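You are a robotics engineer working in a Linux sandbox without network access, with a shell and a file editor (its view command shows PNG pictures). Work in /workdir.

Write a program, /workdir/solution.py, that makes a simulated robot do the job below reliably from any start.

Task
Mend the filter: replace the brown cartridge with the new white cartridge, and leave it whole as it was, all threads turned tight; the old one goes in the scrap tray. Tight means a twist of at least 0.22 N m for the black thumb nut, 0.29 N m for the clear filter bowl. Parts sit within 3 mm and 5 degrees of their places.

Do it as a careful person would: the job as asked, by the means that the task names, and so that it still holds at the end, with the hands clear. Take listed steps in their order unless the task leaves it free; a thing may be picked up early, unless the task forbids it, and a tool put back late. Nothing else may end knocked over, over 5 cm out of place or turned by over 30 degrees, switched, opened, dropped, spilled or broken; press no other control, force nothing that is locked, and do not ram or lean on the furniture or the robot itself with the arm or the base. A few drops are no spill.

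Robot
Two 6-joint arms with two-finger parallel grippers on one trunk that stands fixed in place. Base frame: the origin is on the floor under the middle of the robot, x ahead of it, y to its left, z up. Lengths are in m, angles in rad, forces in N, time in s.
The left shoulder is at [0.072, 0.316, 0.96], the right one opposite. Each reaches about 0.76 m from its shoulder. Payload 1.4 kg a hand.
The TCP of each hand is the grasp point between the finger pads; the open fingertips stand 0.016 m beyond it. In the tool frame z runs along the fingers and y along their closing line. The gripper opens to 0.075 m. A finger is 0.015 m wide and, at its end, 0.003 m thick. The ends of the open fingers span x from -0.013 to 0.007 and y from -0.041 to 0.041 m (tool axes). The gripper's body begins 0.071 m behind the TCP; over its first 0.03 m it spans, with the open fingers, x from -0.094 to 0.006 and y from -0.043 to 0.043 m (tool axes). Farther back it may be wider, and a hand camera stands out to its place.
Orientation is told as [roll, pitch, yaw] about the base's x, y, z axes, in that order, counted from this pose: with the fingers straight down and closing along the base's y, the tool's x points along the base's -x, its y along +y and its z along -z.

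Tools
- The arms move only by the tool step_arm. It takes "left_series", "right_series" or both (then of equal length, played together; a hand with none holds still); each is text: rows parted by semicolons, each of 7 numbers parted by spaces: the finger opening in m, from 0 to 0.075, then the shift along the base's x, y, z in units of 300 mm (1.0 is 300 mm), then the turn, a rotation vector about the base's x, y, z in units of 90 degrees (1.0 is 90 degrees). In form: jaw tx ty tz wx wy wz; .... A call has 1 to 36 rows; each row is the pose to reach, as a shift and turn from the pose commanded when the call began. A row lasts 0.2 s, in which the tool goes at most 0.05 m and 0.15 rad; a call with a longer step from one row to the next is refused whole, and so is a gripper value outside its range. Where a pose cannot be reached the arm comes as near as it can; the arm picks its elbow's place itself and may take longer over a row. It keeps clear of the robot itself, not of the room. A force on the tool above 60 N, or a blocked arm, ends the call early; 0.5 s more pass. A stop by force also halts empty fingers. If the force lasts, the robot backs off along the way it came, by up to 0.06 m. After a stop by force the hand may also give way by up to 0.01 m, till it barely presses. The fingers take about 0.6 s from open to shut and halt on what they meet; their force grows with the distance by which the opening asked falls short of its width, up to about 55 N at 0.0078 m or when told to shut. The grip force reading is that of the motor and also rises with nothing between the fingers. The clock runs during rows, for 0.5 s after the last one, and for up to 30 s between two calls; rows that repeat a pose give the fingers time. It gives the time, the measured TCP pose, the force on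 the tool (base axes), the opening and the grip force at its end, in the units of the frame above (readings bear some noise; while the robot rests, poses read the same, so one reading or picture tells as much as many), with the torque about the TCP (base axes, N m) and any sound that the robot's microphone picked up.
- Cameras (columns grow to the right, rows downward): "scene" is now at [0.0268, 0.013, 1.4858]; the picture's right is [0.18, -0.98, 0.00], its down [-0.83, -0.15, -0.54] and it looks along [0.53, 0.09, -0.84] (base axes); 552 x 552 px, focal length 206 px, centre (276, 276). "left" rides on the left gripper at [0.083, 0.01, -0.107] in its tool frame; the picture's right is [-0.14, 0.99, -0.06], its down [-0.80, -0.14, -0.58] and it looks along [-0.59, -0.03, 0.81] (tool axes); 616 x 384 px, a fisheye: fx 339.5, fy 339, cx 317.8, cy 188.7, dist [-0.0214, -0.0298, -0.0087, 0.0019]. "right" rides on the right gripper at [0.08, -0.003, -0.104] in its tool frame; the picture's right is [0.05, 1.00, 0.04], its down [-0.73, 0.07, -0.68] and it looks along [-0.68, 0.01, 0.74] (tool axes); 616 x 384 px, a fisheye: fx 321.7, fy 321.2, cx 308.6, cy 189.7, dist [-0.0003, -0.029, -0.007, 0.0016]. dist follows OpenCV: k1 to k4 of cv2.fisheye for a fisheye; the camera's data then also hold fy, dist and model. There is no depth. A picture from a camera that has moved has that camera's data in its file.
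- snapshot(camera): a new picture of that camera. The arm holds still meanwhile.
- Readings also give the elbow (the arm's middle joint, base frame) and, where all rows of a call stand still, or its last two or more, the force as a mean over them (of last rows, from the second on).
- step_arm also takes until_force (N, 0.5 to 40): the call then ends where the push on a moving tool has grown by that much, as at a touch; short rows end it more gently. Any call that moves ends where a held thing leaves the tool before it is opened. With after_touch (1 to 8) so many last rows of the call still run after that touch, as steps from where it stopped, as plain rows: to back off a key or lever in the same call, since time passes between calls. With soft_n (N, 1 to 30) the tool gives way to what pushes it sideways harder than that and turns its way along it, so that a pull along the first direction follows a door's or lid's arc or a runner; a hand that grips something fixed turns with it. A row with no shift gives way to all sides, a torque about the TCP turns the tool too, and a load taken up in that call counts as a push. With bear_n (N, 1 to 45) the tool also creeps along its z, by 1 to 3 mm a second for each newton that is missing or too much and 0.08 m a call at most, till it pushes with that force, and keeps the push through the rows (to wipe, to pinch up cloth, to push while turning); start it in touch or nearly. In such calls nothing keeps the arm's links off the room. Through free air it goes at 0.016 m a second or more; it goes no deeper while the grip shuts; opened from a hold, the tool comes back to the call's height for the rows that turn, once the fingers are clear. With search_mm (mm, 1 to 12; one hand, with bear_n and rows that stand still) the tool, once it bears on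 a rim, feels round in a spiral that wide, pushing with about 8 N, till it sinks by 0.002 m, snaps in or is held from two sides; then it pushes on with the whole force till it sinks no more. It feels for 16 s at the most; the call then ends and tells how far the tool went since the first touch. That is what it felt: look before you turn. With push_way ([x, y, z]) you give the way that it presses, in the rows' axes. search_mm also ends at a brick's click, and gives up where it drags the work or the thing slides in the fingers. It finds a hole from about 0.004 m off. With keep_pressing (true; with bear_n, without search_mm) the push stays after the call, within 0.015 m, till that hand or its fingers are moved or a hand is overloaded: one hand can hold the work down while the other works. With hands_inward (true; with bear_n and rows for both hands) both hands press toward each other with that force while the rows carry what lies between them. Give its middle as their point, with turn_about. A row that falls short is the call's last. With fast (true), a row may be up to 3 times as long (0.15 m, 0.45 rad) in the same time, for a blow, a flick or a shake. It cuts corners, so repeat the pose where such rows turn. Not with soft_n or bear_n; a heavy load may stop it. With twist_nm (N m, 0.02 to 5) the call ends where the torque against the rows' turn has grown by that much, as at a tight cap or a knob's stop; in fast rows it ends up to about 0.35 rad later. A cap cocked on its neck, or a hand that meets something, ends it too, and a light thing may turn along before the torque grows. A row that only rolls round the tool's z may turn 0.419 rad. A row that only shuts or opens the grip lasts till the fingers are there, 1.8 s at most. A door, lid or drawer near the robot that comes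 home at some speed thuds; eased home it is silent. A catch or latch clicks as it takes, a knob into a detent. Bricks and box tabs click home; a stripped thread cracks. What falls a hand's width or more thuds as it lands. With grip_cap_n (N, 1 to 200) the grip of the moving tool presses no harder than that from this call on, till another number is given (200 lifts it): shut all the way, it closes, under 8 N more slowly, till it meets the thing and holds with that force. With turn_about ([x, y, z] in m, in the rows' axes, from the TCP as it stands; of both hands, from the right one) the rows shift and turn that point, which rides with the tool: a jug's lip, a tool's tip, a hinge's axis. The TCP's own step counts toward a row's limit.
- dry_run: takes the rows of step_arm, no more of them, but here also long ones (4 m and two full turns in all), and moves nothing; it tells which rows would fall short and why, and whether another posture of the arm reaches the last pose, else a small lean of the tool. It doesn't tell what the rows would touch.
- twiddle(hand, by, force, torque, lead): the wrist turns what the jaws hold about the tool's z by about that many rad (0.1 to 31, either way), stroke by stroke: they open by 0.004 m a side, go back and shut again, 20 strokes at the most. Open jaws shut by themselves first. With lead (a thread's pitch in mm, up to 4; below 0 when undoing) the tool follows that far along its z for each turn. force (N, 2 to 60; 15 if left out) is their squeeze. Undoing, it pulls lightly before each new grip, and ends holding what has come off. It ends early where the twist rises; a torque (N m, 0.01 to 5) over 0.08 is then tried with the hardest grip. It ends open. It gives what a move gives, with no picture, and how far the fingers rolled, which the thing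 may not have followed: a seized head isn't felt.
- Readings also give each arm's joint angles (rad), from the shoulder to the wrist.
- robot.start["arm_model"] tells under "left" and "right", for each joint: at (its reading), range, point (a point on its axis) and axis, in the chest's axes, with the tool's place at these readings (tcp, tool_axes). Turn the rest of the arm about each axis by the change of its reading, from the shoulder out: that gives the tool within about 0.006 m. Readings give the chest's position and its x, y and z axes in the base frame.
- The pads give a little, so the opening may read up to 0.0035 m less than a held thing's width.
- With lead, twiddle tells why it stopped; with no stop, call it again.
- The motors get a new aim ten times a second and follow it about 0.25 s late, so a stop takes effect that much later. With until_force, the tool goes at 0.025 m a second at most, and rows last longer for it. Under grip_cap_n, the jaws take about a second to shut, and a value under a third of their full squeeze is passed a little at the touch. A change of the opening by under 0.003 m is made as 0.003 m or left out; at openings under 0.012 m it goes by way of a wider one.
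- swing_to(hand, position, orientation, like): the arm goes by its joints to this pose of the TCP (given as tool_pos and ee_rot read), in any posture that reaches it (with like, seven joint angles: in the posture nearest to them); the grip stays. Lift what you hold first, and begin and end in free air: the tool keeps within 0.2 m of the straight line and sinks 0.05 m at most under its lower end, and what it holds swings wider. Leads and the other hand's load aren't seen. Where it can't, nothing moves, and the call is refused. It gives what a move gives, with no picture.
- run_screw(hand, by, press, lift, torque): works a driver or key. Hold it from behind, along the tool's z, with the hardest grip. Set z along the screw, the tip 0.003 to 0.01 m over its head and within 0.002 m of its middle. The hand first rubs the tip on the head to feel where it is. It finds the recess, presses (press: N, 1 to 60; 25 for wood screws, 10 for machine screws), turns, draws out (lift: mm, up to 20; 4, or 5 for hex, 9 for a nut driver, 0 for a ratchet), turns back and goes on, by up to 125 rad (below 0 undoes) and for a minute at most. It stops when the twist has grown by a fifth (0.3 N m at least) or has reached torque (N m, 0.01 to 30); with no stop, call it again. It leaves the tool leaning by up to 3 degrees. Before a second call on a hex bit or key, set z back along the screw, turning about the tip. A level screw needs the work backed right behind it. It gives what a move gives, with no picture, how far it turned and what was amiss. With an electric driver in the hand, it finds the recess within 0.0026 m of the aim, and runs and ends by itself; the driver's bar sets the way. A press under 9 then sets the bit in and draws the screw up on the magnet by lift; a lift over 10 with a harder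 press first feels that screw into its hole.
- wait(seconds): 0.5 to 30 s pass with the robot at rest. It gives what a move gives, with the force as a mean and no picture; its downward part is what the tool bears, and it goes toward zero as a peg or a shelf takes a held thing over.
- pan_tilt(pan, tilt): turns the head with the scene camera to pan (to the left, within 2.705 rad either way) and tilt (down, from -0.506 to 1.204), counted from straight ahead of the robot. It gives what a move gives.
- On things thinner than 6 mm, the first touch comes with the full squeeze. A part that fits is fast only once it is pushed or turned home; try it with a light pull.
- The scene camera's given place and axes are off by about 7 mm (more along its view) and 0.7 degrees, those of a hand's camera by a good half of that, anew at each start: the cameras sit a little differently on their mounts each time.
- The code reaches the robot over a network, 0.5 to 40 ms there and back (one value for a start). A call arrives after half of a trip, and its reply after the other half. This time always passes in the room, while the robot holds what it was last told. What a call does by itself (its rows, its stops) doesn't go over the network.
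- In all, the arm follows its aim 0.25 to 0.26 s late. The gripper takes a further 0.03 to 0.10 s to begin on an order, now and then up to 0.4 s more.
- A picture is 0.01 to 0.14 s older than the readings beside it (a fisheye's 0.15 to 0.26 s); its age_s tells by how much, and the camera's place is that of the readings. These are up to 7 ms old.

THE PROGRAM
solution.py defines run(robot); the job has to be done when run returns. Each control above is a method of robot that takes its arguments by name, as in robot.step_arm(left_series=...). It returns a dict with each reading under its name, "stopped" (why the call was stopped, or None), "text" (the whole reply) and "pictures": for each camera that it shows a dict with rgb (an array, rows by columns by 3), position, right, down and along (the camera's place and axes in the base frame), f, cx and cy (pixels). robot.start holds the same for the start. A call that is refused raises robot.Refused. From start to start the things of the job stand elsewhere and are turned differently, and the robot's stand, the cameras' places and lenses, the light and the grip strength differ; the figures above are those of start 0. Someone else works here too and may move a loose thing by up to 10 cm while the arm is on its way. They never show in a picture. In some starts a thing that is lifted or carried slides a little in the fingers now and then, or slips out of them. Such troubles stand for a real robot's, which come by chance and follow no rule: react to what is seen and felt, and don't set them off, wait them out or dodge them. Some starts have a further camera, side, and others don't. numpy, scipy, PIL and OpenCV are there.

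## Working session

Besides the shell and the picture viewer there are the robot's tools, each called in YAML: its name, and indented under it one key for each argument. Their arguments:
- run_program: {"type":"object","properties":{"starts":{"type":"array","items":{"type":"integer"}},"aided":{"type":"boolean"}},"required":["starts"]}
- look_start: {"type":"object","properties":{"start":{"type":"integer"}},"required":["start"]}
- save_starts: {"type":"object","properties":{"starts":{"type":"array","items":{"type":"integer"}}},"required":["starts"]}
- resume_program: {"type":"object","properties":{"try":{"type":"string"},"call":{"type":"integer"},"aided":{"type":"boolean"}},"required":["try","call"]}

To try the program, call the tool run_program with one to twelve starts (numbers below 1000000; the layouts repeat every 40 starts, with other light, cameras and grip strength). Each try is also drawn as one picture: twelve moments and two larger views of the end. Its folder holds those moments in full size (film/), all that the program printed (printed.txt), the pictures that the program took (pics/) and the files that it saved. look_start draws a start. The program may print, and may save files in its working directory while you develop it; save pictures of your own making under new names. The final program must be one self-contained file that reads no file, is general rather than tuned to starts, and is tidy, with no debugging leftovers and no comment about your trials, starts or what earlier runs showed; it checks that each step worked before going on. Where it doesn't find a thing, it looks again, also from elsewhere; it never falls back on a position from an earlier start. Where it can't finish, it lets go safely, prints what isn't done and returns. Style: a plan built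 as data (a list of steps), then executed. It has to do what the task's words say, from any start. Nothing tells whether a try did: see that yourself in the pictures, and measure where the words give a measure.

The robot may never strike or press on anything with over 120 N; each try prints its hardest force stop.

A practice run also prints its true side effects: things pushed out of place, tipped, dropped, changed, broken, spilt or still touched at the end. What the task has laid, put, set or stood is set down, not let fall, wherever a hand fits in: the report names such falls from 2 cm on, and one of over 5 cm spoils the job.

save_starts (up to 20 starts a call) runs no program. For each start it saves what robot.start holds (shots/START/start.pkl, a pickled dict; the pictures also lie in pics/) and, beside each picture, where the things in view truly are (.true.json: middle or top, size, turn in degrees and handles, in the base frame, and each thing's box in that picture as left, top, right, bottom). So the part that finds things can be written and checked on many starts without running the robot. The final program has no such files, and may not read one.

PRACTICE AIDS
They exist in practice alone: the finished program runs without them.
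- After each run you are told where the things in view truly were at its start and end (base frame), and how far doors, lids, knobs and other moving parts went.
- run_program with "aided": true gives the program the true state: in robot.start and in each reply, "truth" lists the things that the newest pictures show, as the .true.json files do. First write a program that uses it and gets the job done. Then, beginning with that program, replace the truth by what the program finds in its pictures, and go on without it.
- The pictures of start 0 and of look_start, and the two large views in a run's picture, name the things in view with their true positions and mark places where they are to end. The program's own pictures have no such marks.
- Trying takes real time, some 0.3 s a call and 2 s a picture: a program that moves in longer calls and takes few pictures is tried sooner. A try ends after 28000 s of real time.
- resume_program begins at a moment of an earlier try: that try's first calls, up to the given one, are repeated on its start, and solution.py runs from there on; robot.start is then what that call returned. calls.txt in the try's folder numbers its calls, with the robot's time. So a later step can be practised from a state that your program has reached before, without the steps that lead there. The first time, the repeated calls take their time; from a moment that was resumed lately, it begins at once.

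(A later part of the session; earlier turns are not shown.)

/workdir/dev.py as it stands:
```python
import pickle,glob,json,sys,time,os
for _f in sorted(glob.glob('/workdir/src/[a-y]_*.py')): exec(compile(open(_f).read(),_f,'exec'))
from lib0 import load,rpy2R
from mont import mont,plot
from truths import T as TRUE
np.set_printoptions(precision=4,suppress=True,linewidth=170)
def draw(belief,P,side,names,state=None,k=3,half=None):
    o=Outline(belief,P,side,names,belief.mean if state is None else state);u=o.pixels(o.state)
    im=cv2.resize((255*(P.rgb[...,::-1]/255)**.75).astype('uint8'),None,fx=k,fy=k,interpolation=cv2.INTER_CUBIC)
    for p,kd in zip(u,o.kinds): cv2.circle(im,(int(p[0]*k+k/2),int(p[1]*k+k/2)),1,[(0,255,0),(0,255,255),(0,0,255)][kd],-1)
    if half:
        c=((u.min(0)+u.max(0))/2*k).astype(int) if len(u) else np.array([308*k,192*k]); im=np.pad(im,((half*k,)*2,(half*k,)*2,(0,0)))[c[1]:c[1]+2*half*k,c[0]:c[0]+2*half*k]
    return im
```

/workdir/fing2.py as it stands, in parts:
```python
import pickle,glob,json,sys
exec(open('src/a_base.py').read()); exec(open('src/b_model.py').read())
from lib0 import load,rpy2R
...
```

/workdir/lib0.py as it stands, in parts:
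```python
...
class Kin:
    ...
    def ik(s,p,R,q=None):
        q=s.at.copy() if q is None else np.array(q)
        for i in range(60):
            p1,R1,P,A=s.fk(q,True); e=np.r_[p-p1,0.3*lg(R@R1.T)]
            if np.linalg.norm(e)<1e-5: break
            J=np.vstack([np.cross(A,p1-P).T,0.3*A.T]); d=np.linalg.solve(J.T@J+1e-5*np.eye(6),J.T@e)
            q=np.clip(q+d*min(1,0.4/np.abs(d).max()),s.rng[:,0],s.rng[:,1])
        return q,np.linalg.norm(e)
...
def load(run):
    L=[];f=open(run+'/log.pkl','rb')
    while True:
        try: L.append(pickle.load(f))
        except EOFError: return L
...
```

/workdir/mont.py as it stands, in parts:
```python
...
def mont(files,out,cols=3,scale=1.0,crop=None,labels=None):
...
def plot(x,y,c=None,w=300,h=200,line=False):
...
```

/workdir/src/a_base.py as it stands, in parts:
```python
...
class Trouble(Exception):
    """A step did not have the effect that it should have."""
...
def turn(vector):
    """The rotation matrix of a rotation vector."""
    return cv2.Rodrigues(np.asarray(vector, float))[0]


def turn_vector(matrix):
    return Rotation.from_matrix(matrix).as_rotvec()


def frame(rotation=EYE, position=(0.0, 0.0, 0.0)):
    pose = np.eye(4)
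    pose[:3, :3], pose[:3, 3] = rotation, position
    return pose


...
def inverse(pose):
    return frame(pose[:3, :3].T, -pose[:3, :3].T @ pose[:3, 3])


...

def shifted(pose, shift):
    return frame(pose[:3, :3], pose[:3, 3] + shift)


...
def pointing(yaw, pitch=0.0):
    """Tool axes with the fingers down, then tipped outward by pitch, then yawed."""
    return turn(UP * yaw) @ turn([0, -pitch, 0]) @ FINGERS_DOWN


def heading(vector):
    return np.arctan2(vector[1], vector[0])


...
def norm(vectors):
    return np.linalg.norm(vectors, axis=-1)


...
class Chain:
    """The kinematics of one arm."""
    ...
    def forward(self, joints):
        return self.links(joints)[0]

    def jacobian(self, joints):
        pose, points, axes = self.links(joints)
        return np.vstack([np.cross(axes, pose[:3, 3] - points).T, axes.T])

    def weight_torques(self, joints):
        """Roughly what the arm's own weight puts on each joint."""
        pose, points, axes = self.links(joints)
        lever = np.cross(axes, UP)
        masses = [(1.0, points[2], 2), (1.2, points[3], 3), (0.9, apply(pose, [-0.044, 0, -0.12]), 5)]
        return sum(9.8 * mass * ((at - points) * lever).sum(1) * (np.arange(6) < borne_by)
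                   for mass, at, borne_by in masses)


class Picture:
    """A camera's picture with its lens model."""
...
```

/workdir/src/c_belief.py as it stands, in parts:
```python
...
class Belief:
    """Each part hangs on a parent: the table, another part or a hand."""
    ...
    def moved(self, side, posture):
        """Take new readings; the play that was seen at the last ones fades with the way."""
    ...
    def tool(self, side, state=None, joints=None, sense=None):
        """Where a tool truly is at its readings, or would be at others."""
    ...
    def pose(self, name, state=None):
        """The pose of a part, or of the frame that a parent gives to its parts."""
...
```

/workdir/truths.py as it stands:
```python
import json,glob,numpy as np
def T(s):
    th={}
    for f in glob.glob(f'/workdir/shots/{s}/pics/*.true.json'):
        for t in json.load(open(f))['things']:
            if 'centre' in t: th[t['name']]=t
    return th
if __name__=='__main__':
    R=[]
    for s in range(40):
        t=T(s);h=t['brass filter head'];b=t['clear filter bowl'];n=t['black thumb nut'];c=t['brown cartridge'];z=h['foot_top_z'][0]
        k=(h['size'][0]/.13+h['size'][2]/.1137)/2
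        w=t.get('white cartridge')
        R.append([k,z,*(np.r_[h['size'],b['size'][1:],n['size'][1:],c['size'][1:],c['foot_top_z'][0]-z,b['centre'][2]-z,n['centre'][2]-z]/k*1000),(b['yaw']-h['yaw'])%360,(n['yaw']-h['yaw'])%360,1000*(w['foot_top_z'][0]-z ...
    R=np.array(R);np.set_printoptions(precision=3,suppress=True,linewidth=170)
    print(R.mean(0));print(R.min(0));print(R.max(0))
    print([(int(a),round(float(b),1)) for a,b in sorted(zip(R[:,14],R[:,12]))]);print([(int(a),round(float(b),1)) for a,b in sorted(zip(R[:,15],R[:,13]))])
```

View /workdir/v/a.png

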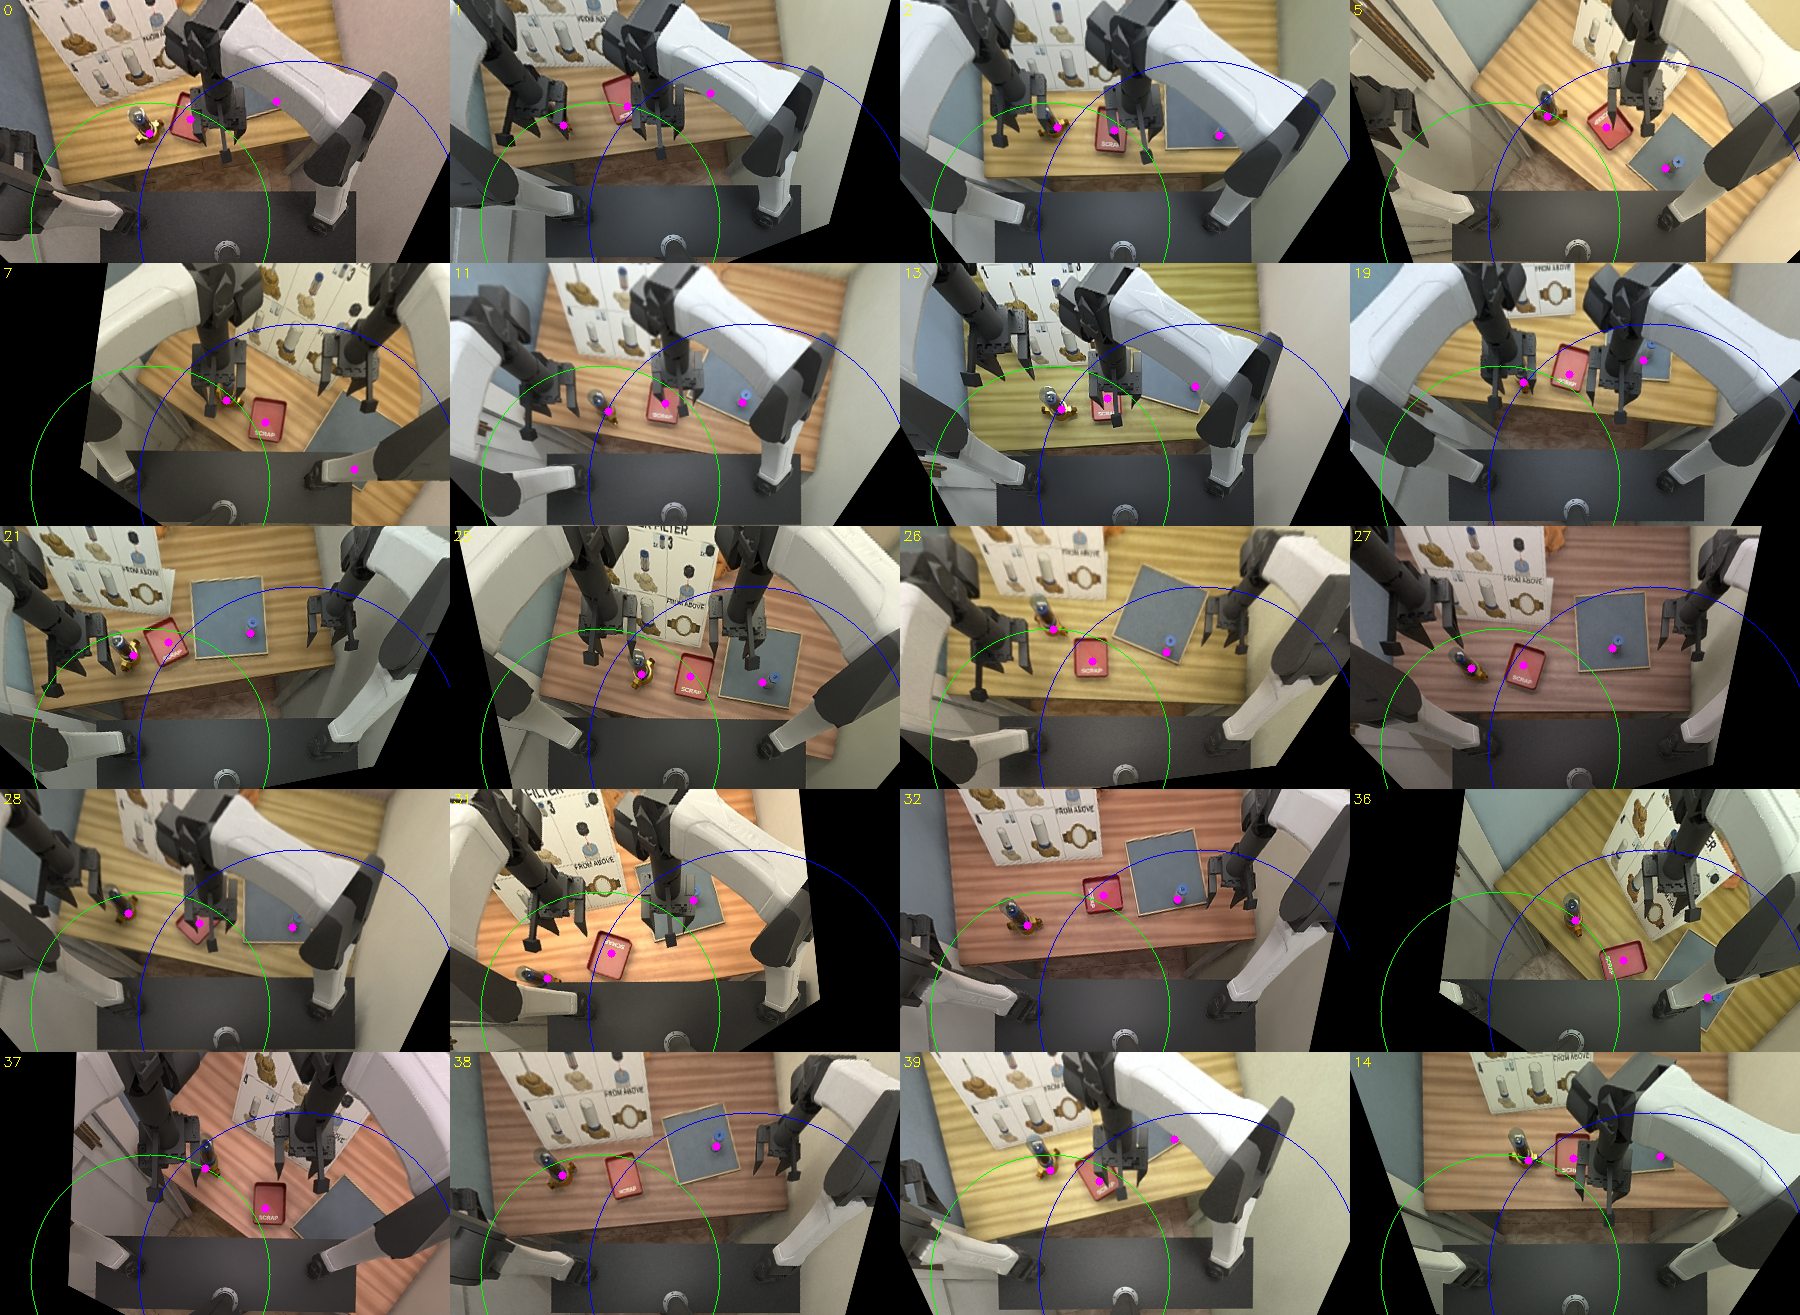

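```bash
cd /workdir && cat > t2.py <<'E'
from dev import *
from lib0 import Kin
for run in ['runs/007_start3','runs/006_start0']:
    L=load(run);st=L[0][2];C=Chain(st,'left');K=Kin(st,'left');D=[];T=[];S=[];qp=None
    for i,(n,kw,r) in enumerate(L):
        if n=='note':
            r=L[i-1][2];q=np.array(r['left_joint angles'])[JOINTS];qc=K.ik(kw['cp'],kw['cR'],q)[0]
            w=np.r_[r.get('left_mean force',r['left_contact_force']),r['left_torque']]
            D.append(qc-q);T.append(-C.jacobian(q).T@w)
    D=np.array(D);T=np.array(T)
    for j in range(6):
        A=np.c_[T[:,j],np.ones(len(T))];c=np.linalg.lstsq(A,D[:,j],rcond=None)[0]
        p=D[:,j]>0
        print(j,'kp %.1f off %.4f res %.4f'%(1/c[0],c[1],np.std(A@c-D[:,j])),'lead+ %.4f %.4f lead- %.4f %.4f'%(np.median(D[p,j]),D[p,j].std(),np.median(D[~p,j]),D[~p,j].std()))
print(C.low,C.high,C.at);print(C.points,C.axes)
print(r['text'])
S=set()
for run in glob.glob('runs/*'):
    if os.path.exists(run+'/log.pkl'):
        for n,kw,r in load(run):
            if r.get('stopped'): S.add(r['stopped'][:200])
print(S)
for s in range(40):
    t=TRUE(s);print(s,t['brass filter head']['centre'][:2],t['brass filter head']['yaw'],t['scrap tray']['centre'][:2],t['scrap tray']['yaw'],t.get('white cartridge',{}).get('centre'),[t['filter leaflet'][k] for k in('centre','size','yaw')] if 'filter leaflet' in t else '')
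E
python t2.py
```

```text
0 kp 92.5 off -0.0003 res 0.0046 lead+ 0.0050 0.0026 lead- -0.0051 0.0027
1 kp -76.7 off -0.0040 res 0.0141 lead+ 0.0175 0.0045 lead- -0.0211 0.0050
2 kp 190.1 off 0.0004 res 0.0086 lead+ 0.0137 0.0051 lead- -0.0139 0.0074
3 kp -349.2 off -0.0006 res 0.0085 lead+ 0.0073 0.0051 lead- -0.0097 0.0043
4 kp 61.6 off 0.0014 res 0.0109 lead+ 0.0118 0.0017 lead- -0.0102 0.0038
5 kp 148.5 off -0.0019 res 0.0113 lead+ 0.0097 0.0030 lead- -0.0130 0.0036
0 kp 75.3 off 0.0022 res 0.0045 lead+ 0.0073 0.0018 lead- -0.0040 0.0020
1 kp -76.4 off -0.0046 res 0.0128 lead+ 0.0159 0.0029 lead- -0.0183 0.0047
2 kp 159.7 off -0.0009 res 0.0061 lead+ 0.0123 0.0035 lead- -0.0175 0.0051
3 kp -364.8 off 0.0017 res 0.0103 lead+ 0.0103 0.0030 lead- -0.0115 0.0039
4 kp 188.1 off 0.0015 res 0.0100 lead+ 0.0098 0.0024 lead- -0.0103 0.0017
5 kp 58.7 off -0.0000 res 0.0119 lead+ 0.0118 0.0021 lead- -0.0125 0.0020
[-2.5831 -1.5359  0.0349 -1.5359  0.0349 -2.0595] [3.0194 2.0595 3.0543 1.5359 3.1067 2.0595] [-0.939   0.0227  1.7663  1.3535  1.5809 -0.9317]
[[0.0601 0.3001 0.919 ]
 [0.0719 0.3162 0.9599]
 [0.0755 0.3211 1.2238]
 [0.2244 0.5246 1.2294]
 [0.2477 0.5564 1.1553]
 [0.224  0.5247 1.1201]] [[ 0.      0.     -1.    ]
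 [-0.807   0.5906  0.    ]
 [-0.807   0.5906  0.    ]
 [-0.807   0.5906  0.    ]
 [ 0.5906  0.807  -0.001 ]
 [ 0.0088 -0.0052  0.9999]]
taken
{'stopped in row 2 (left hand): the arm was blocked; the commanded pose is now the measured one'}
0 [0.416, 0.303] -51.0 [0.473, 0.138] 73.0 [0.545, -0.204, 0.779] 
1 [0.449, 0.446] -134.0 [0.524, 0.19] -71.0 [0.578, -0.141, 0.772] 
2 [0.439, 0.271] -68.0 [0.43, 0.042] -95.0 [0.406, -0.378, 0.775] [[0.687, 0.194, 0.867], [0.411, 0.188, 0.26], -90.0]
3 [0.442, 0.244] -109.0 [0.513, -0.007] -38.0 [0.444, -0.353, 0.778] 
4 [0.536, 0.267] -118.0 [0.516, 0.068] -73.0 [0.57, -0.282, 0.773] 
5 [0.483, 0.111] -86.0 [0.439, -0.124] 127.0 [0.277, -0.363, 0.783] [[0.713, -0.202, 0.88], [0.428, 0.196, 0.27], -129.0]
6 [0.489, 0.25] -116.0 [0.561, 0.066] -99.0 [0.557, -0.319, 0.768] 
7 [0.401, -0.007] -117.0 [0.311, -0.16] -98.0 [0.125, -0.516, 0.779] [[0.627, -0.265, 0.877], [0.432, 0.198, 0.273], -120.0]
8 [0.419, 0.324] -134.0 [0.459, 0.086] -78.0 [0.483, -0.195, 0.778] 
9 [0.519, 0.259] -62.0 [0.423, 0.044] -121.0 [0.401, -0.342, 0.772] 
10 [0.432, 0.209] -61.0 [0.457, 0.006] -118.0 [0.561, -0.319, 0.782] 
11 [0.355, 0.267] -144.0 [0.386, 0.037] -99.0 [0.392, -0.268, 0.774] [[0.664, 0.153, 0.875], [0.436, 0.2, 0.276], -96.0]
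12 [0.486, 0.33] -111.0 [0.493, 0.13] -96.0 [0.551, -0.162, 0.784] 
13 [0.365, 0.255] -91.0 [0.409, 0.07] -88.0 [0.456, -0.282, 0.771] [[0.646, 0.198, 0.862], [0.414, 0.19, 0.261], -86.0]
14 [0.515, 0.188] -96.0 [0.524, 0.008] -92.0 [0.531, -0.343, 0.772] 
15 [0.423, 0.315] -74.0 [0.566, 0.138] 25.0 [0.613, -0.159, 0.779] 
16 [0.439, 0.227] -78.0 [0.497, 0.072] -73.0 [0.499, -0.213, 0.78] [[0.654, 0.265, 0.873], [0.419, 0.192, 0.265], -76.0]
17 [0.451, 0.34] -93.0 [0.414, 0.138] -88.0 [0.549, -0.186, 0.782] 
18 [0.483, 0.246] -109.0 [0.453, -0.022] 64.0 [0.435, -0.378, 0.784] 
19 [0.472, 0.206] -173.0 [0.502, 0.024] -105.0 [0.561, -0.275, 0.775] 
20 [0.483, 0.281] -135.0 [0.496, 0.049] -83.0 [0.424, -0.242, 0.773] [[0.699, 0.236, 0.859], [0.39, 0.179, 0.246], -91.0]
21 [0.433, 0.367] -25.0 [0.483, 0.228] -65.0 [0.521, -0.101, 0.775] 
22 [0.519, 0.135] -120.0 [0.5, -0.027] -165.0 [0.5, -0.348, 0.777] 
23 [0.396, 0.27] -88.0 [0.366, -0.041] 64.0 [0.357, -0.354, 0.784] [[0.663, 0.11, 0.871], [0.395, 0.181, 0.249], -124.0]
24 [0.513, 0.299] -58.0 [0.453, 0.083] 175.0 [0.424, -0.233, 0.775] 
25 [0.358, 0.136] -34.0 [0.349, -0.063] -102.0 [0.325, -0.351, 0.785] [[0.602, 0.101, 0.879], [0.42, 0.193, 0.265], -101.0]
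26 [0.534, 0.286] -117.0 [0.41, 0.131] -89.0 [0.444, -0.166, 0.788] 
27 [0.38, 0.413] -120.0 [0.392, 0.206] -108.0 [0.461, -0.148, 0.785] [[0.678, 0.317, 0.883], [0.429, 0.197, 0.271], -96.0]
28 [0.452, 0.388] -35.0 [0.413, 0.102] 47.0 [0.397, -0.268, 0.77] [[0.702, 0.173, 0.862], [0.409, 0.187, 0.258], -117.0]
29 [0.45, 0.262] -38.0 [0.432, 0.036] 19.0 [0.49, -0.278, 0.783] 
30 [0.375, 0.241] -125.0 [0.375, 0.032] 170.0 [0.365, -0.233, 0.78] [[0.675, 0.18, 0.865], [0.39, 0.179, 0.246], -92.0]
31 [0.192, 0.509] -95.0 [0.29, 0.254] 72.0 [0.504, -0.072, 0.778] [[0.561, 0.412, 0.879], [0.436, 0.2, 0.276], -78.0]
32 [0.405, 0.391] -82.0 [0.524, 0.086] -172.0 [0.508, -0.211, 0.769] 
33 [0.445, 0.223] -117.0 [0.408, 0.056] 12.0 [0.362, -0.303, 0.772] [[0.657, 0.136, 0.868], [0.421, 0.193, 0.266], -104.0]
34 [0.442, 0.236] -70.0 [0.458, 0.077] -93.0 [0.449, -0.283, 0.773] [[0.719, 0.188, 0.87], [0.43, 0.197, 0.271], -102.0]
35 [0.393, 0.321] -77.0 [0.443, 0.12] -88.0 [0.514, -0.208, 0.772] 
36 [0.423, 0.0] -159.0 [0.263, -0.195] -165.0 [0.115, -0.53, 0.777] [[0.568, -0.293, 0.868], [0.41, 0.188, 0.259], -151.0]
37 [0.483, 0.077] -144.0 [0.325, -0.161] -91.0 None [[0.623, -0.238, 0.865], [0.421, 0.193, 0.266], -123.0]Traceback (most recent call last):
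  File "/workdir/t2.py", line 24, in <module>
    t=TRUE(s);print(s,t['brass filter head']['centre'][:2],t['brass filter head']['yaw'],t['scrap tray']['centre'][:2],t['scrap tray']['yaw'],t.get('white cartridge',{}).get('centre'),[t['filter leaflet'][k] for k in('centre','size','yaw')] if 'filter leaflet' in t else '')
                                                                                         ~^^^^^^^^^^^^^^
KeyError: 'scrap tray'
```

```bash
cd /workdir && python - <<'E'
s=open('src/a_base.py').read()
s=s.replace('''    def weight_torques(self, joints):''','''    def solve(self, pose, joints=None):
        """The joints that give a tool pose, or None where it is out of reach."""
        if joints is None:
            joints = np.array([-heading(pose[:3, 3] - self.base), 0.7, 1.4, 1.0, 1.57, 0.0])
        scale = np.repeat([1.0, 0.3], 3)
        for _ in range(25):
            now = self.forward(joints)
            error = scale * offset(now, pose)
            if norm(error) < 1e-5:
                return joints
            slope = scale[:, None] * self.jacobian(joints)
            step = np.linalg.solve(slope.T @ slope + 1e-5 * np.eye(6), slope.T @ error)
            joints = np.clip(joints + step * min(1, 0.5 / np.abs(step).max()), self.low, self.high)
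        return None

    def weight_torques(self, joints):''')
s=s.replace('''def shifted(pose, shift):''','''def offset(start, end):
    """The shift and the rotation vector from one pose to another, in the base's axes."""
    return np.r_[end[:3, 3] - start[:3, 3], turn_vector(end[:3, :3] @ start[:3, :3].T)]


def between(start, end, share):
    way = offset(start, end) * share
    return frame(turn(way[3:]) @ start[:3, :3], start[:3, 3] + way[:3])


def shifted(pose, shift):''')
open('src/a_base.py','w').write(s)
E
cat > t3.py <<'E'
from dev import *
st=pickle.load(open('shots/0/start.pkl','rb'));C=Chain(st,'left')
for z in (0.76,0.80,0.85,0.90,0.93,0.96,1.0,1.05):
    for yaw in (0,1.0):
        for pitch in (0,0.3):
            ok=[r for r in np.arange(0.05,0.7,0.01) if C.solve(frame(pointing(yaw,pitch),[0.06+r,0.3,z])) is not None]
            print(z,yaw,pitch,(round(min(ok),2),round(max(ok),2)) if ok else None,end=' | ')
    print()
t=time.time()
for i in range(100): C.solve(frame(pointing(.3,0),[0.4,0.3,.9]))
print((time.time()-t)/100)
E
python t3.py | sed 's/np.float64//g'; cat runs/008_start0/calls.txt | head -30
```

```text
0.76 0 0 ((0.06), (0.49)) | 0.76 0 0.3 ((0.13), (0.56)) | 0.76 1.0 0 ((0.07), (0.5)) | 0.76 1.0 0.3 ((0.11), (0.55)) | 
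0.8 0 0 ((0.05), (0.48)) | 0.8 0 0.3 ((0.07), (0.55)) | 0.8 1.0 0 ((0.05), (0.5)) | 0.8 1.0 0.3 ((0.05), (0.54)) | 
0.85 0 0 ((0.05), (0.47)) | 0.85 0 0.3 ((0.05), (0.54)) | 0.85 1.0 0 ((0.05), (0.49)) | 0.85 1.0 0.3 ((0.05), (0.53)) | 
0.9 0 0 ((0.05), (0.45)) | 0.9 0 0.3 ((0.05), (0.53)) | 0.9 1.0 0 ((0.05), (0.47)) | 0.9 1.0 0.3 ((0.05), (0.51)) | 
0.93 0 0 ((0.05), (0.43)) | 0.93 0 0.3 ((0.05), (0.51)) | 0.93 1.0 0 ((0.05), (0.45)) | 0.93 1.0 0.3 ((0.05), (0.5)) | 
0.96 0 0 ((0.05), (0.4)) | 0.96 0 0.3 ((0.05), (0.5)) | 0.96 1.0 0 ((0.06), (0.42)) | 0.96 1.0 0.3 ((0.07), (0.48)) | 
1.0 0 0 ((0.1), (0.35)) | 1.0 0 0.3 ((0.07), (0.47)) | 1.0 1.0 0 ((0.11), (0.37)) | 1.0 1.0 0.3 ((0.1), (0.44)) | 
1.05 0 0 None | 1.05 0 0.3 ((0.12), (0.42)) | 1.05 1.0 0 None | 1.05 1.0 0.3 ((0.18), (0.37)) | 
0.0007796502113342286
1 2.4 s step_arm
2 3.1 s step_arm
3 3.9 s step_arm
4 4.6 s step_arm
5 5.5 s step_arm
6 6.3 s step_arm
7 7.0 s step_arm
8 7.8 s step_arm
9 9.7 s step_arm
10 10.5 s step_arm
11 13.2 s step_arm
12 13.2 s snapshot
13 14.2 s step_arm
14 14.2 s snapshot
15 15.2 s step_arm
16 15.2 s snapshot
17 16.2 s step_arm
18 16.2 s snapshot
19 17.3 s step_arm
20 17.4 s snapshot
21 18.3 s step_arm
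22 18.4 s snapshot
23 19.3 s step_arm
24 19.4 s snapshot
25 20.3 s step_arm
26 20.3 s snapshot
27 21.3 s step_arm
28 21.3 s snapshot
```

```bash
cd /workdir && cat > src/e_arm.py <<'E'
# --------------------------------------------------------------------------
# Moving the soft arms
# --------------------------------------------------------------------------

TRAIL = np.array([0.0055, 0.018, 0.014, 0.010, 0.011, 0.0115])  # friction keeps a joint so far behind its aim
STIFFNESS = np.array([80.0, 80.0, 80.0, 10.0, 10.0, 10.0])
NEGLIGIBLE = np.array([0.001, 0.001, 0.001, 0.0015, 0.002, 0.005])
NO_LOAD = np.zeros(6)


class Arm:
    """One arm: its readings, what it was last told, and the aims that take it along a path."""

    def __init__(self, start, side, belief):
        self.side, self.belief, self.chain = side, belief, belief.chains[side]
        self.joints = np.array(start[f"{side}_joint angles"])[JOINTS]
        self.sense, self.bias, self.trail = np.zeros(6), np.zeros(6), TRAIL.copy()
        self.read(start)
        self.aim, self.jaw = self.joints, self.gap
        belief.mounts[side] = inverse(self.chain.forward(self.joints)) @ Picture(start["pictures"][side]).pose

    def read(self, reply):
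        rotation = Rotation.from_euler("xyz", reply[f"{self.side}_ee_rot"]).as_matrix() @ FINGERS_DOWN
        rounded = np.array(reply[f"{self.side}_joint angles"])[JOINTS]
        joints = self.chain.solve(frame(rotation, reply[f"{self.side}_tool_pos"]), rounded)
        self.pass_through(rounded if joints is None else joints)
        self.gap = float(np.clip(reply[f"{self.side}_finger_gap"], 0, OPEN))
        self.belief.moved(self.side, Posture(self.joints, self.sense, self.gap))

    def pass_through(self, joints):
        self.sense = np.clip(self.sense + (joints - self.joints) / 0.003, -1, 1)
        self.joints = joints

    @property
    def pose(self):
        return self.belief.tool(self.side)

    def solve(self, pose, near=None):
        """The readings at which the tool would truly be at a pose, or None."""
        joints = self.chain.solve(pose, near)
        for _ in range(2):
            if joints is not None:
                sense = np.clip(self.sense + (joints - self.joints) / 0.003, -1, 1)
                error = inverse(self.belief.tool(self.side, None, joints, sense)) @ self.chain.forward(joints)
                joints = self.chain.solve(pose @ error, joints)
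        return joints

    def path(self, poses):
        path = [self.joints]
        for pose in poses:
            path.append(self.solve(pose, path[-1]))
            if path[-1] is None:
                raise Trouble(f"the {self.side} hand cannot reach {np.round(pose[:3, 3], 3)}")
        return path[1:]

    def give(self, joints, load):
        """How far the joints give while the tool exerts a force and a torque."""
        return self.chain.jacobian(joints).T @ load / STIFFNESS

    def aims(self, path, load=NO_LOAD):
        """Aims that lead the joints along a path, against their friction and a load."""
        aims, at = [], self.joints
        for joints in path:
            driven = np.abs(joints - at) > NEGLIGIBLE
            aims.append(joints + self.bias + driven * np.sign(joints - at) * self.trail + self.give(joints, load))
            at = np.where(driven, joints, at)
        return aims

    def learn(self, sense):
        """Take from a move through free air how far the joints trail, and what a load adds."""
        surprise = np.clip(self.aim - self.joints - self.bias - sense * self.trail, -0.01, 0.01) * np.abs(sense)
        self.bias += 0.4 * surprise
        self.trail = np.clip(self.trail + 0.25 * surprise * sense, 0.4 * TRAIL, 1.8 * TRAIL)


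class Rig:
    """The robot with both arms; every reply updates their readings."""

    def __init__(self, robot):
        self.robot = robot
        self.belief = Belief({side: Chain(robot.start, side) for side in ("left", "right")})
        self.left, self.right = (Arm(robot.start, side, self.belief) for side in ("left", "right"))

    def call(self, control, **arguments):
        try:
            self.reply = getattr(self.robot, control)(**arguments)
        except self.robot.Refused as refusal:
            raise Trouble(f"{control} was refused: {refusal}") from refusal
        self.left.read(self.reply)
        self.right.read(self.reply)
        return self.reply

    def play(self, series, **options):
        """Send each arm's aims, as many for each, cut into rows that are short enough."""
        poses = {arm: [arm.chain.forward(np.clip(aim, arm.chain.low, arm.chain.high)) for aim in [arm.aim] + aims]
                 for arm, aims in series.items()}
        ways = np.array([[offset(a, b) for a, b in zip(each, each[1:])] for each in poses.values()])
        counts = np.ceil(np.maximum(norm(ways[..., :3]) / 0.048, norm(ways[..., 3:]) / 0.147).max(0) + 1e-9)
        rows = {arm: [each[0]] + [between(a, b, (k + 1) / count)
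                                  for a, b, count in zip(each, each[1:], counts) for k in range(int(count))]
                for arm, each in poses.items()}
        units = np.repeat([0.3, np.pi / 2], 3)
        for first in range(0, int(counts.sum()), 36):
            texts = {f"{arm.side}_series": ";".join(
                " ".join(f"{value:.6f}" for value in (arm.jaw, *offset(each[first], pose) / units))
                for pose in each[first + 1:first + 37]) for arm, each in rows.items()}
            stopped = self.call("step_arm", **texts, **options)["stopped"]
            if stopped:
                for arm in series:
                    arm.aim = arm.joints
                raise Trouble(stopped)
        for arm, aims in series.items():
            arm.aim = np.clip(aims[-1], arm.chain.low, arm.chain.high)

    def follow(self, arm, path, load=NO_LOAD):
        aims = arm.aims(path, load)
        for joints in path[:-1]:
            arm.pass_through(joints)
        self.play({arm: aims})
        return np.round((aims[-1] - path[-1] - arm.bias) / arm.trail)


E
cat > build.py <<'E'
import sys,glob
def build(extra=(),out='solution.py',pat='src/[a-y]_*.py'):
    s=''.join(open(f).read() for f in sorted(glob.glob(pat)))
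    for f in extra: s+='\n'+open(f).read()
    open(out,'w').write(s.rstrip()+'\n')
if __name__=='__main__': build(sys.argv[1:])
E
cat > devlib.py <<'E'
import sys,pickle,time,traceback
np.set_printoptions(precision=4,suppress=True,linewidth=170)
class Log:
    def __init__(s,r): s.r=r; s.start=r.start; s.Refused=r.Refused; s.f=open('log.pkl','wb'); s.n=0; s.truth={}; s.put('start',{},r.start)
    def put(s,n,kw,r):
        d=dict(r); d['pictures']={k:{a:b for a,b in v.items() if a!='rgb'} for k,v in r.get('pictures',{}).items()}
        pickle.dump((n,kw,d),s.f); s.f.flush()
        if 't' in r: s.t=r['t']
        for t in r.get('truth') or []:
            if 'centre' in t: s.truth[t['name']]=t
    def note(s,**kw): pickle.dump(('note',kw,{}),s.f); s.f.flush()
    def __getattr__(s,n):
        def f(**kw):
            s.n+=1
            r=getattr(s.r,n)(**kw); s.put(n,kw,r); return r
        return f
TN={'head':'brass filter head','nut':'black thumb nut','bowl':'clear filter bowl','old':'brown cartridge','new':'white cartridge'}
def tr(robot,tag=''):
    print(tag,'#%d t=%.0f'%(robot.n,robot.t),' | '.join(f"{k} {robot.truth[n]['centre']} y{robot.truth[n]['yaw']:.0f} t{robot.truth[n]['tilt']}" for k,n in TN.items() if n in robot.truth))
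def run(robot):
    sys.stdout=open('out.txt','w',buffering=1)
    t=time.time()
    try: main(Log(robot))
    except Exception: traceback.print_exc(file=sys.stdout)
    print('real time',time.time()-t,'cpu',time.process_time())
E
cat > e2.py <<'E'
def main(robot):
    rig=Rig(robot);a=rig.left;rng=np.random.default_rng(0)
    for i in range(45):
        if i%3==0: pose=frame(pointing(rng.uniform(-.5,1.2)),rng.uniform([.25,.1,.92],[.4,.35,.95]))
        else: pose=shifted(pose,rng.normal(0,[.02,.003][i%3-1],3)*[1,1,.4])
        q=a.solve(pose,a.joints)
        if q is None: continue
        q0=a.joints;mode=i//15
        path=[q] if mode==0 else [q0+(q-q0)*f for f in ((.6,.9,1) if mode==1 else (1,))]
        aims=a.aims([q]);lead=aims[0]-q
        rig.play({a:[p+lead for p in path]});sense=np.round((lead-a.bias)/a.trail)
        e1=a.joints-q
        rig.play({a:[a.aim]});e2=a.joints-q
        if mode==2: rig.call('wait',seconds=2)
        e3=a.joints-q;lag=a.aim-a.joints
        a.learn(sense)
        rig.play({a:[a.joints+a.bias]});e4=a.joints-q
        f=lambda v:' '.join('%5.1f'%x for x in v*1000)
        print(i%3,'lag',f(lag*abs(sense)),'| err',f(e1*sense),'| creep',f((e3-e1)*sense),'| relax %.1f'%(1000*abs(e4-e3).max()),'mm',f(offset(pose,a.pose)[:3]))
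    print(a.trail,a.bias,robot.t,robot.n)
E
python build.py devlib.py e2.py
```

```text
(no output)
```

run_program:
  starts: [32]
  aided: true

```text
start 32: the program ran to its end; ended at 153 s after 150 calls; force stops 0; side effects: none; picture: runs/013_start32/film.png
truly, at the start (base frame, m): brass filter head middle [0.405, 0.391, 0.789], turned -82.0 degrees; white cartridge middle [0.508, -0.211, 0.769], turned -178.0 degrees; black thumb nut middle [0.405, 0.391, 0.842], turned -82.0 degrees; clear filter bowl middle [0.405, 0.391, 0.816], turned 145.0 degrees; brown cartridge middle [0.405, 0.391, 0.805], turned -82.0 degrees; scrap tray top [0.524, 0.086, 0.735], turned -172.0 degrees; filter parts tray middle [0.617, -0.165, 0.738], turned -79.0 degrees; hall door middle [-0.192, 0.661, 0.996], turned to 0.0 degrees (shut 0.0, open 100.0); scrap tray middle [0.524, 0.086, 0.744], turned -172.0 degrees
truly, at the end (base frame, m): brass filter head middle [0.405, 0.391, 0.789], turned -82.0 degrees; white cartridge middle [0.508, -0.211, 0.769], turned -178.0 degrees; clear filter bowl middle [0.405, 0.391, 0.816], turned 145.0 degrees; brown cartridge middle [0.405, 0.391, 0.805], turned -82.0 degrees; scrap tray top [0.524, 0.086, 0.735], turned -172.0 degrees; filter parts tray middle [0.617, -0.165, 0.738], turned -79.0 degrees; scrap tray middle [0.524, 0.086, 0.744], turned -172.0 degrees; filter leaflet middle [0.76, 0.309, 0.865], turned -85.0 degrees
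truly, parts that move: hall door turns from 0 (shut) to 100 (open) degrees: 0 at the start, 0 to 0 on the way, 0 at the end
```

```bash
cd /workdir && cat runs/013*/out.txt
```

```text
0 lag   9.3  23.1 -26.7   0.7   7.2  22.5 | err  -8.0  -9.2  46.3   9.7  16.3 -55.3 | creep   4.2   4.0  -5.7   1.0   2.0  44.3 | relax 4.3 mm  -8.3   3.4  -6.4
1 lag   6.5  -7.4 -24.0  12.0  10.0  11.3 | err   1.4   6.8  -8.4 -11.6  -1.3   1.5 | creep   0.1   3.1  -0.2  11.1   3.7   5.2 | relax 1.5 mm  -1.7   1.0   0.1
2 lag  -0.0  29.2 -36.2  -1.2  -8.6 -12.7 | err   0.0  -6.6 -15.7  -0.1  -2.8  -2.8 | creep   0.0   0.2   0.6   2.3  -1.0   1.1 | relax 3.4 mm  -2.8   2.0  -1.5
0 lag  -6.4 -14.7  13.2  -7.3 -11.8 -15.5 | err -10.0  -3.7  -9.2  -6.6 -11.5 -35.0 | creep   8.7  -1.2   0.7   1.4   7.1  31.7 | relax 2.3 mm   0.8   0.6   0.5
1 lag   1.4 -14.9  21.8  -4.9 -12.6   8.4 | err   4.3  -4.1 -15.6  16.6  -3.8  -6.7 | creep   1.2   2.2   4.0  -0.2   1.4  11.2 | relax 2.8 mm  -0.2  -0.8   2.3
2 lag -12.0 -19.2  18.1 -10.7  -9.2 -20.2 | err  -7.4  -6.6  -2.6  -5.9  -0.5  -8.4 | creep   2.2   1.7   1.2   2.1   3.0   3.2 | relax 4.3 mm  -0.8  -1.7  -0.7
0 lag   4.2  15.5 -19.9   5.7   5.7 -10.4 | err  -2.0   8.9   2.6  -6.6   3.9  -6.9 | creep   0.2   0.8   2.1   5.3   0.1  14.8 | relax 1.8 mm   1.8   1.1  -0.7
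1 lag  -0.1  15.1 -26.2  -0.9  -4.9  -3.3 | err   5.7   2.8  -5.3   0.1   0.5   1.9 | creep   4.1   1.0   0.6   8.2   5.3   8.1 | relax 2.6 mm   1.1   1.5  -1.9
2 lag   4.4 -17.8  11.7   9.8   9.2  12.3 | err  -0.1  -3.0   6.1  -3.8  -2.1  -4.2 | creep   0.8   4.6  -0.1   0.4   0.9   3.8 | relax 2.0 mm  -0.8  -0.2  -1.5
0 lag   7.3  14.0 -10.7  -4.0   0.0  13.2 | err  -2.9  -6.2   4.5  -0.1   0.0 -55.3 | creep   0.3   8.8  10.2  12.7   0.0  54.2 | relax 2.7 mm   0.8  -0.2   3.5
1 lag  -4.8  15.4  13.9 -11.7  10.3  -9.7 | err  -5.5  -2.1  -4.0 -16.1  -2.5 -14.2 | creep   4.0   1.6   5.3   9.6   1.0  11.0 | relax 4.2 mm  -1.9  -0.4   0.5
2 lag  -7.8 -22.7  -0.0 -10.7   0.0 -11.8 | err  -4.3  -3.7   0.0  -0.8   0.0 -10.0 | creep   0.8  -0.2   0.0  -0.4  -0.0   6.8 | relax 1.8 mm  -0.7  -1.2  -1.1
0 lag  -3.2  -8.0  11.2 -17.1   3.5 -14.7 | err   6.5  11.4   1.9  -9.1   3.3 -13.9 | creep  -3.2   1.9   1.3   2.2   3.0   9.8 | relax 1.5 mm  -1.9   2.3   2.0
1 lag   5.4  14.6 -15.6   5.2 -10.7  15.2 | err   1.1  -1.2   3.5 -18.1  -5.3  -8.6 | creep  -0.4   2.7   0.6  13.4   2.1   4.7 | relax 1.1 mm   2.5   0.2   0.6
2 lag  -4.3  12.1 -15.7   5.4  -9.1 -11.9 | err  -0.9   0.2  -1.0  -7.0   0.2  -4.3 | creep   1.1   2.9   2.3   5.2   0.2   5.1 | relax 3.1 mm   0.9  -0.3  -0.2
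0 lag  -6.0 -18.9  16.5 -12.6  -0.0  13.4 | err  -2.4  -4.4  -4.1  -5.1   0.0  -0.7 | creep   0.8   1.0   0.7   6.3   0.0   1.2 | relax 3.1 mm   1.1  -0.2  -0.5
1 lag  -6.0 -20.5  19.0   3.8 -13.2 -12.9 | err  -0.3  -2.5  -3.0   0.2  -3.1  -2.2 | creep  -0.4  -0.3  -0.7   0.9  -0.8   1.6 | relax 3.4 mm   0.6   0.4  -0.1
2 lag   2.7   6.2  16.3  -9.2  -8.6  12.9 | err   2.3   4.6   2.6   5.0   3.4  -1.8 | creep   0.4   1.4  -1.1  -1.0  -0.3   2.4 | relax 1.8 mm   0.7  -0.8  -1.2
0 lag   5.1  11.1 -15.0   8.0   8.7  16.3 | err  -6.0  -6.6  -3.8  -9.6  -5.8  -5.7 | creep   4.5   3.8   4.0   6.5   2.3   2.5 | relax 2.6 mm   1.0  -0.0   1.3
1 lag   8.4  13.6 -17.6   7.2   8.7  16.8 | err  -3.2  -3.7  -2.6  -4.5  -1.4  -1.0 | creep  -0.6   0.2   0.1   4.2   0.1  -0.6 | relax 1.2 mm   0.2   1.0   0.8
2 lag  -6.1  17.4 -20.9  -7.3   0.0  -9.9 | err  -0.8  -5.3  -4.5   2.9  -0.0   1.9 | creep   0.2   0.3   0.4  -0.1   0.0   0.2 | relax 1.5 mm  -0.5  -0.1   0.8
0 lag  -2.1  22.9 -26.9  14.2   1.9   9.4 | err   1.9  -7.2  -5.9 -12.2   6.2   6.0 | creep   1.9   0.0  -1.6   5.5   0.2   1.2 | relax 4.6 mm   0.7   1.7   1.2
1 lag   6.6  22.0 -14.2   3.7  -7.8  15.4 | err   0.2  -2.7   6.0  -1.8   2.1  -4.3 | creep   0.8   1.1   4.0  10.0   0.1   0.8 | relax 4.0 mm   0.4  -0.7   3.7
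2 lag  -4.2  24.2 -23.6  11.5   5.8   0.0 | err  -0.8  -3.0  -8.4  -4.6  -1.4   0.0 | creep   0.1   0.1   2.6  -0.4   0.0  -0.0 | relax 5.0 mm  -0.1  -0.7   0.9
0 lag  -6.8 -28.0  16.8  -6.6   6.4 -14.2 | err  -3.1 -11.4  -4.6 -10.3  -1.2 -13.2 | creep   0.3   0.4   3.2  11.4   0.2  10.2 | relax 3.8 mm  -0.2  -1.3  -3.8
1 lag -12.5 -22.9  14.1  -9.6   4.1 -16.0 | err  -6.9   0.3  -0.1  -4.7   1.9  -3.0 | creep   0.2   0.2   2.3   2.0   0.0   0.2 | relax 2.5 mm  -1.9  -1.8  -1.2
2 lag  -4.5  16.5 -17.7   6.3  -0.0  14.8 | err   4.8   5.7   2.9   1.8   0.0  -0.6 | creep   0.9  -0.4   1.1   1.5  -0.0  -0.9 | relax 2.5 mm   0.7   1.6  -0.2
0 lag  -6.3  18.2 -17.9  12.6  -0.0 -13.6 | err  -0.4   0.2   0.5  -6.9  -0.0 -35.4 | creep   0.6  -0.1   0.7   1.6   0.0  36.6 | relax 3.0 mm   1.9   0.4   0.3
1 lag  -9.2  16.9 -16.0   7.4 -11.1 -11.9 | err  -3.0   1.7   1.6   2.4  -2.6  -2.0 | creep   0.1  -0.4   0.7   1.0  -0.0   4.1 | relax 3.2 mm   0.3  -0.6   0.6
2 lag   7.0 -28.8  16.6  -8.0  -6.9  12.0 | err  -0.7  -5.7  -3.4  -2.4   2.2   3.3 | creep  -0.5   1.1   2.7   3.3   1.1  -0.5 | relax 1.5 mm   0.0  -0.2  -1.8
0 lag   2.3  20.7  12.9  -9.9   5.0  11.8 | err   3.1  -6.8   1.1  -4.2  -1.6 -51.1 | creep   1.3   2.9   2.4   2.5   1.4  52.3 | relax 3.3 mm  -1.7  -1.0   1.6
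1 lag  -2.6  15.7 -16.1   7.5  -0.0   9.1 | err   2.4  -1.0  -2.6  -9.0  -0.0  -8.8 | creep   3.9   4.6   3.7   9.9   0.0  11.9 | relax 4.0 mm  -0.2  -2.2  -0.1
2 lag   6.1  21.9 -16.8   7.9   5.1  15.9 | err  -7.0  -8.8  -2.0  -3.1  -0.1  -8.2 | creep   0.5   3.9   1.6   3.1  -0.0   2.5 | relax 2.1 mm   0.8   2.6   2.0
0 lag  -5.9 -18.4  14.4  -3.3  -0.0  -9.3 | err  -2.6   7.1  -5.0   6.7   0.0 -42.8 | creep   5.3   0.9   4.8  -0.5   0.0  46.3 | relax 1.2 mm   1.4   2.2   0.7
1 lag   7.9  10.7 -17.1   7.7  -9.7  18.8 | err  -5.6   5.4  -4.4 -16.1  -3.0 -20.3 | creep   1.9   5.3   4.0  17.2   1.3  15.9 | relax 1.6 mm  -0.4   1.2  -1.8
2 lag  -9.2 -14.2 -13.0   4.7 -10.5 -13.1 | err  -3.7   1.8   5.5   5.2  -2.0  -4.0 | creep   0.8   6.7  -1.4  -1.8   0.6   0.8 | relax 3.8 mm  -0.2  -0.6   2.0
0 lag   9.3  16.2 -19.2  -0.3  -4.6  22.1 | err  -7.3  -2.8  -7.2   2.1   5.1 -72.6 | creep   4.3   2.7   2.3   3.8   0.3  67.3 | relax 2.2 mm   0.2   0.2  -0.3
1 lag   5.2  12.5  13.3  -8.8   6.9  14.5 | err   1.7  -2.4  -1.7 -11.2  -4.7  -9.6 | creep   1.4   6.0   2.5   4.8   3.1  15.4 | relax 3.0 mm  -1.9  -0.2  -0.7
2 lag   7.7   9.4 -14.2  -7.6   0.0 -10.2 | err  -1.1   3.8   4.5  -6.6   0.0  -2.6 | creep  -0.4   0.5  -1.0   5.5   0.0   4.4 | relax 2.6 mm   0.6   0.1   0.2
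0 lag  -6.4 -15.8  11.5   7.8  -0.0 -14.5 | err   1.5  -0.5  -0.0  -7.5  -0.0 -45.6 | creep   0.0   3.1   2.6   5.3  -0.0  42.0 | relax 2.1 mm   0.1   0.3  -0.5
1 lag  -8.8 -16.3 -21.2  11.0  -0.0 -13.2 | err  -1.8  -1.1  -4.7  -5.3  -0.0 -12.0 | creep  -0.0   1.5  -0.7   1.3  -0.0  12.0 | relax 6.0 mm  -1.0  -0.4  -1.9
2 lag   4.2  10.9 -19.4  12.1  -7.3  11.0 | err   2.9  -2.2  -1.6  -6.5  -2.7  -1.0 | creep   0.1   2.7   1.5   4.0   1.6   6.1 | relax 2.8 mm   0.5  -0.8   0.1
0 lag  -4.5  14.9  11.9  -4.7  -7.8  -9.6 | err   2.7  -5.5  -0.0  -5.0  -2.5 -57.0 | creep   1.4   1.7  -0.3   6.2   1.7  61.4 | relax 2.1 mm   0.9   1.4   1.3
1 lag   3.4  16.5   6.0  -4.3  -8.6  11.4 | err   1.1  -4.7   2.1 -14.4   0.2  -8.2 | creep   1.3   1.8   3.7  15.3  -1.3  10.3 | relax 2.0 mm  -1.3  -0.5  -0.0
2 lag   9.5  13.2 -20.7  11.9  -0.0  14.7 | err  -4.8   0.0  -3.1  -3.2   0.0  -4.1 | creep  -0.4   2.2   2.6   2.9  -0.0   1.6 | relax 1.9 mm  -0.1   1.5  -0.3
[0.0066 0.0149 0.0142 0.0082 0.0071 0.0124] [ 0.0011 -0.0009 -0.0063  0.0036 -0.0011  0.0014] 153.3 150
real time 113.85724782943726 cpu 1.049560145
```

```bash
cd /workdir && cat > e2.py <<'E'
def main(robot):
    rig=Rig(robot);A=[rig.left,rig.right]
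    Q=[a.solve(frame(pointing(0),[.36,y,.92]),a.joints) for a,y in zip(A,(.2,-.25))]
    rig.play({a:[q,q] for a,q in zip(A,Q)})
    x=0
    for d,n in [(.005,50),(-.005,20),(.005,8),(-.005,6),(.005,14),(-.005,46)]:
        for i in range(n):
            x+=d
            rig.play({a:[q+x*np.array([1,1,-1,-1,1,1])]*2 for a,q in zip(A,Q)})
            robot.note(aim=[a.aim for a in A],q=[a.joints for a in A],d=d)
E
python build.py devlib.py e2.py
```

```text
(no output)
```

run_program:
  starts: [32]
  aided: true

```text
start 32: the program ran to its end; ended at 136 s after 145 calls; force stops 0; side effects: none; picture: runs/014_start32/film.png
truly, at the start (base frame, m): brass filter head middle [0.405, 0.391, 0.789], turned -82.0 degrees; white cartridge middle [0.508, -0.211, 0.769], turned -178.0 degrees; black thumb nut middle [0.405, 0.391, 0.842], turned -82.0 degrees; clear filter bowl middle [0.405, 0.391, 0.816], turned 145.0 degrees; brown cartridge middle [0.405, 0.391, 0.805], turned -82.0 degrees; scrap tray top [0.524, 0.086, 0.735], turned -172.0 degrees; filter parts tray middle [0.617, -0.165, 0.738], turned -79.0 degrees; hall door middle [-0.192, 0.661, 0.996], turned to 0.0 degrees (shut 0.0, open 100.0); scrap tray middle [0.524, 0.086, 0.744], turned -172.0 degrees
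truly, at the end (base frame, m): brass filter head middle [0.405, 0.391, 0.789], turned -82.0 degrees; white cartridge middle [0.508, -0.211, 0.769], turned -178.0 degrees; black thumb nut middle [0.405, 0.391, 0.842], turned -82.0 degrees; clear filter bowl middle [0.405, 0.391, 0.816], turned 145.0 degrees; brown cartridge middle [0.405, 0.391, 0.805], turned -82.0 degrees; scrap tray top [0.524, 0.086, 0.735], turned -172.0 degrees; scrap tray middle [0.524, 0.086, 0.744], turned -172.0 degrees; filter parts tray middle [0.617, -0.165, 0.738], turned -79.0 degrees; filter leaflet middle [0.76, 0.309, 0.865], turned -85.0 degrees
truly, parts that move: hall door turns from 0 (shut) to 100 (open) degrees: 0 at the start, 0 to 0 on the way, 0 at the end
```

```bash
cd /workdir && cat runs/014*/out.txt; cat > t2.py <<'E'
from dev import *
N=[kw for n,kw,r in load('runs/014_start32') if n=='note']
aim=np.array([k['aim'] for k in N]);q=np.array([k['q'] for k in N]);d=np.array([k['d']>0 for k in N])
mont([plot(q[:,a,j],(aim-q)[:,a,j],d,w=450,h=230,line=True) for a in (0,1) for j in range(6)],'v/a.png',3)
E
python t2.py
```

```text
real time 107.37500524520874 cpu 1.13000196
```

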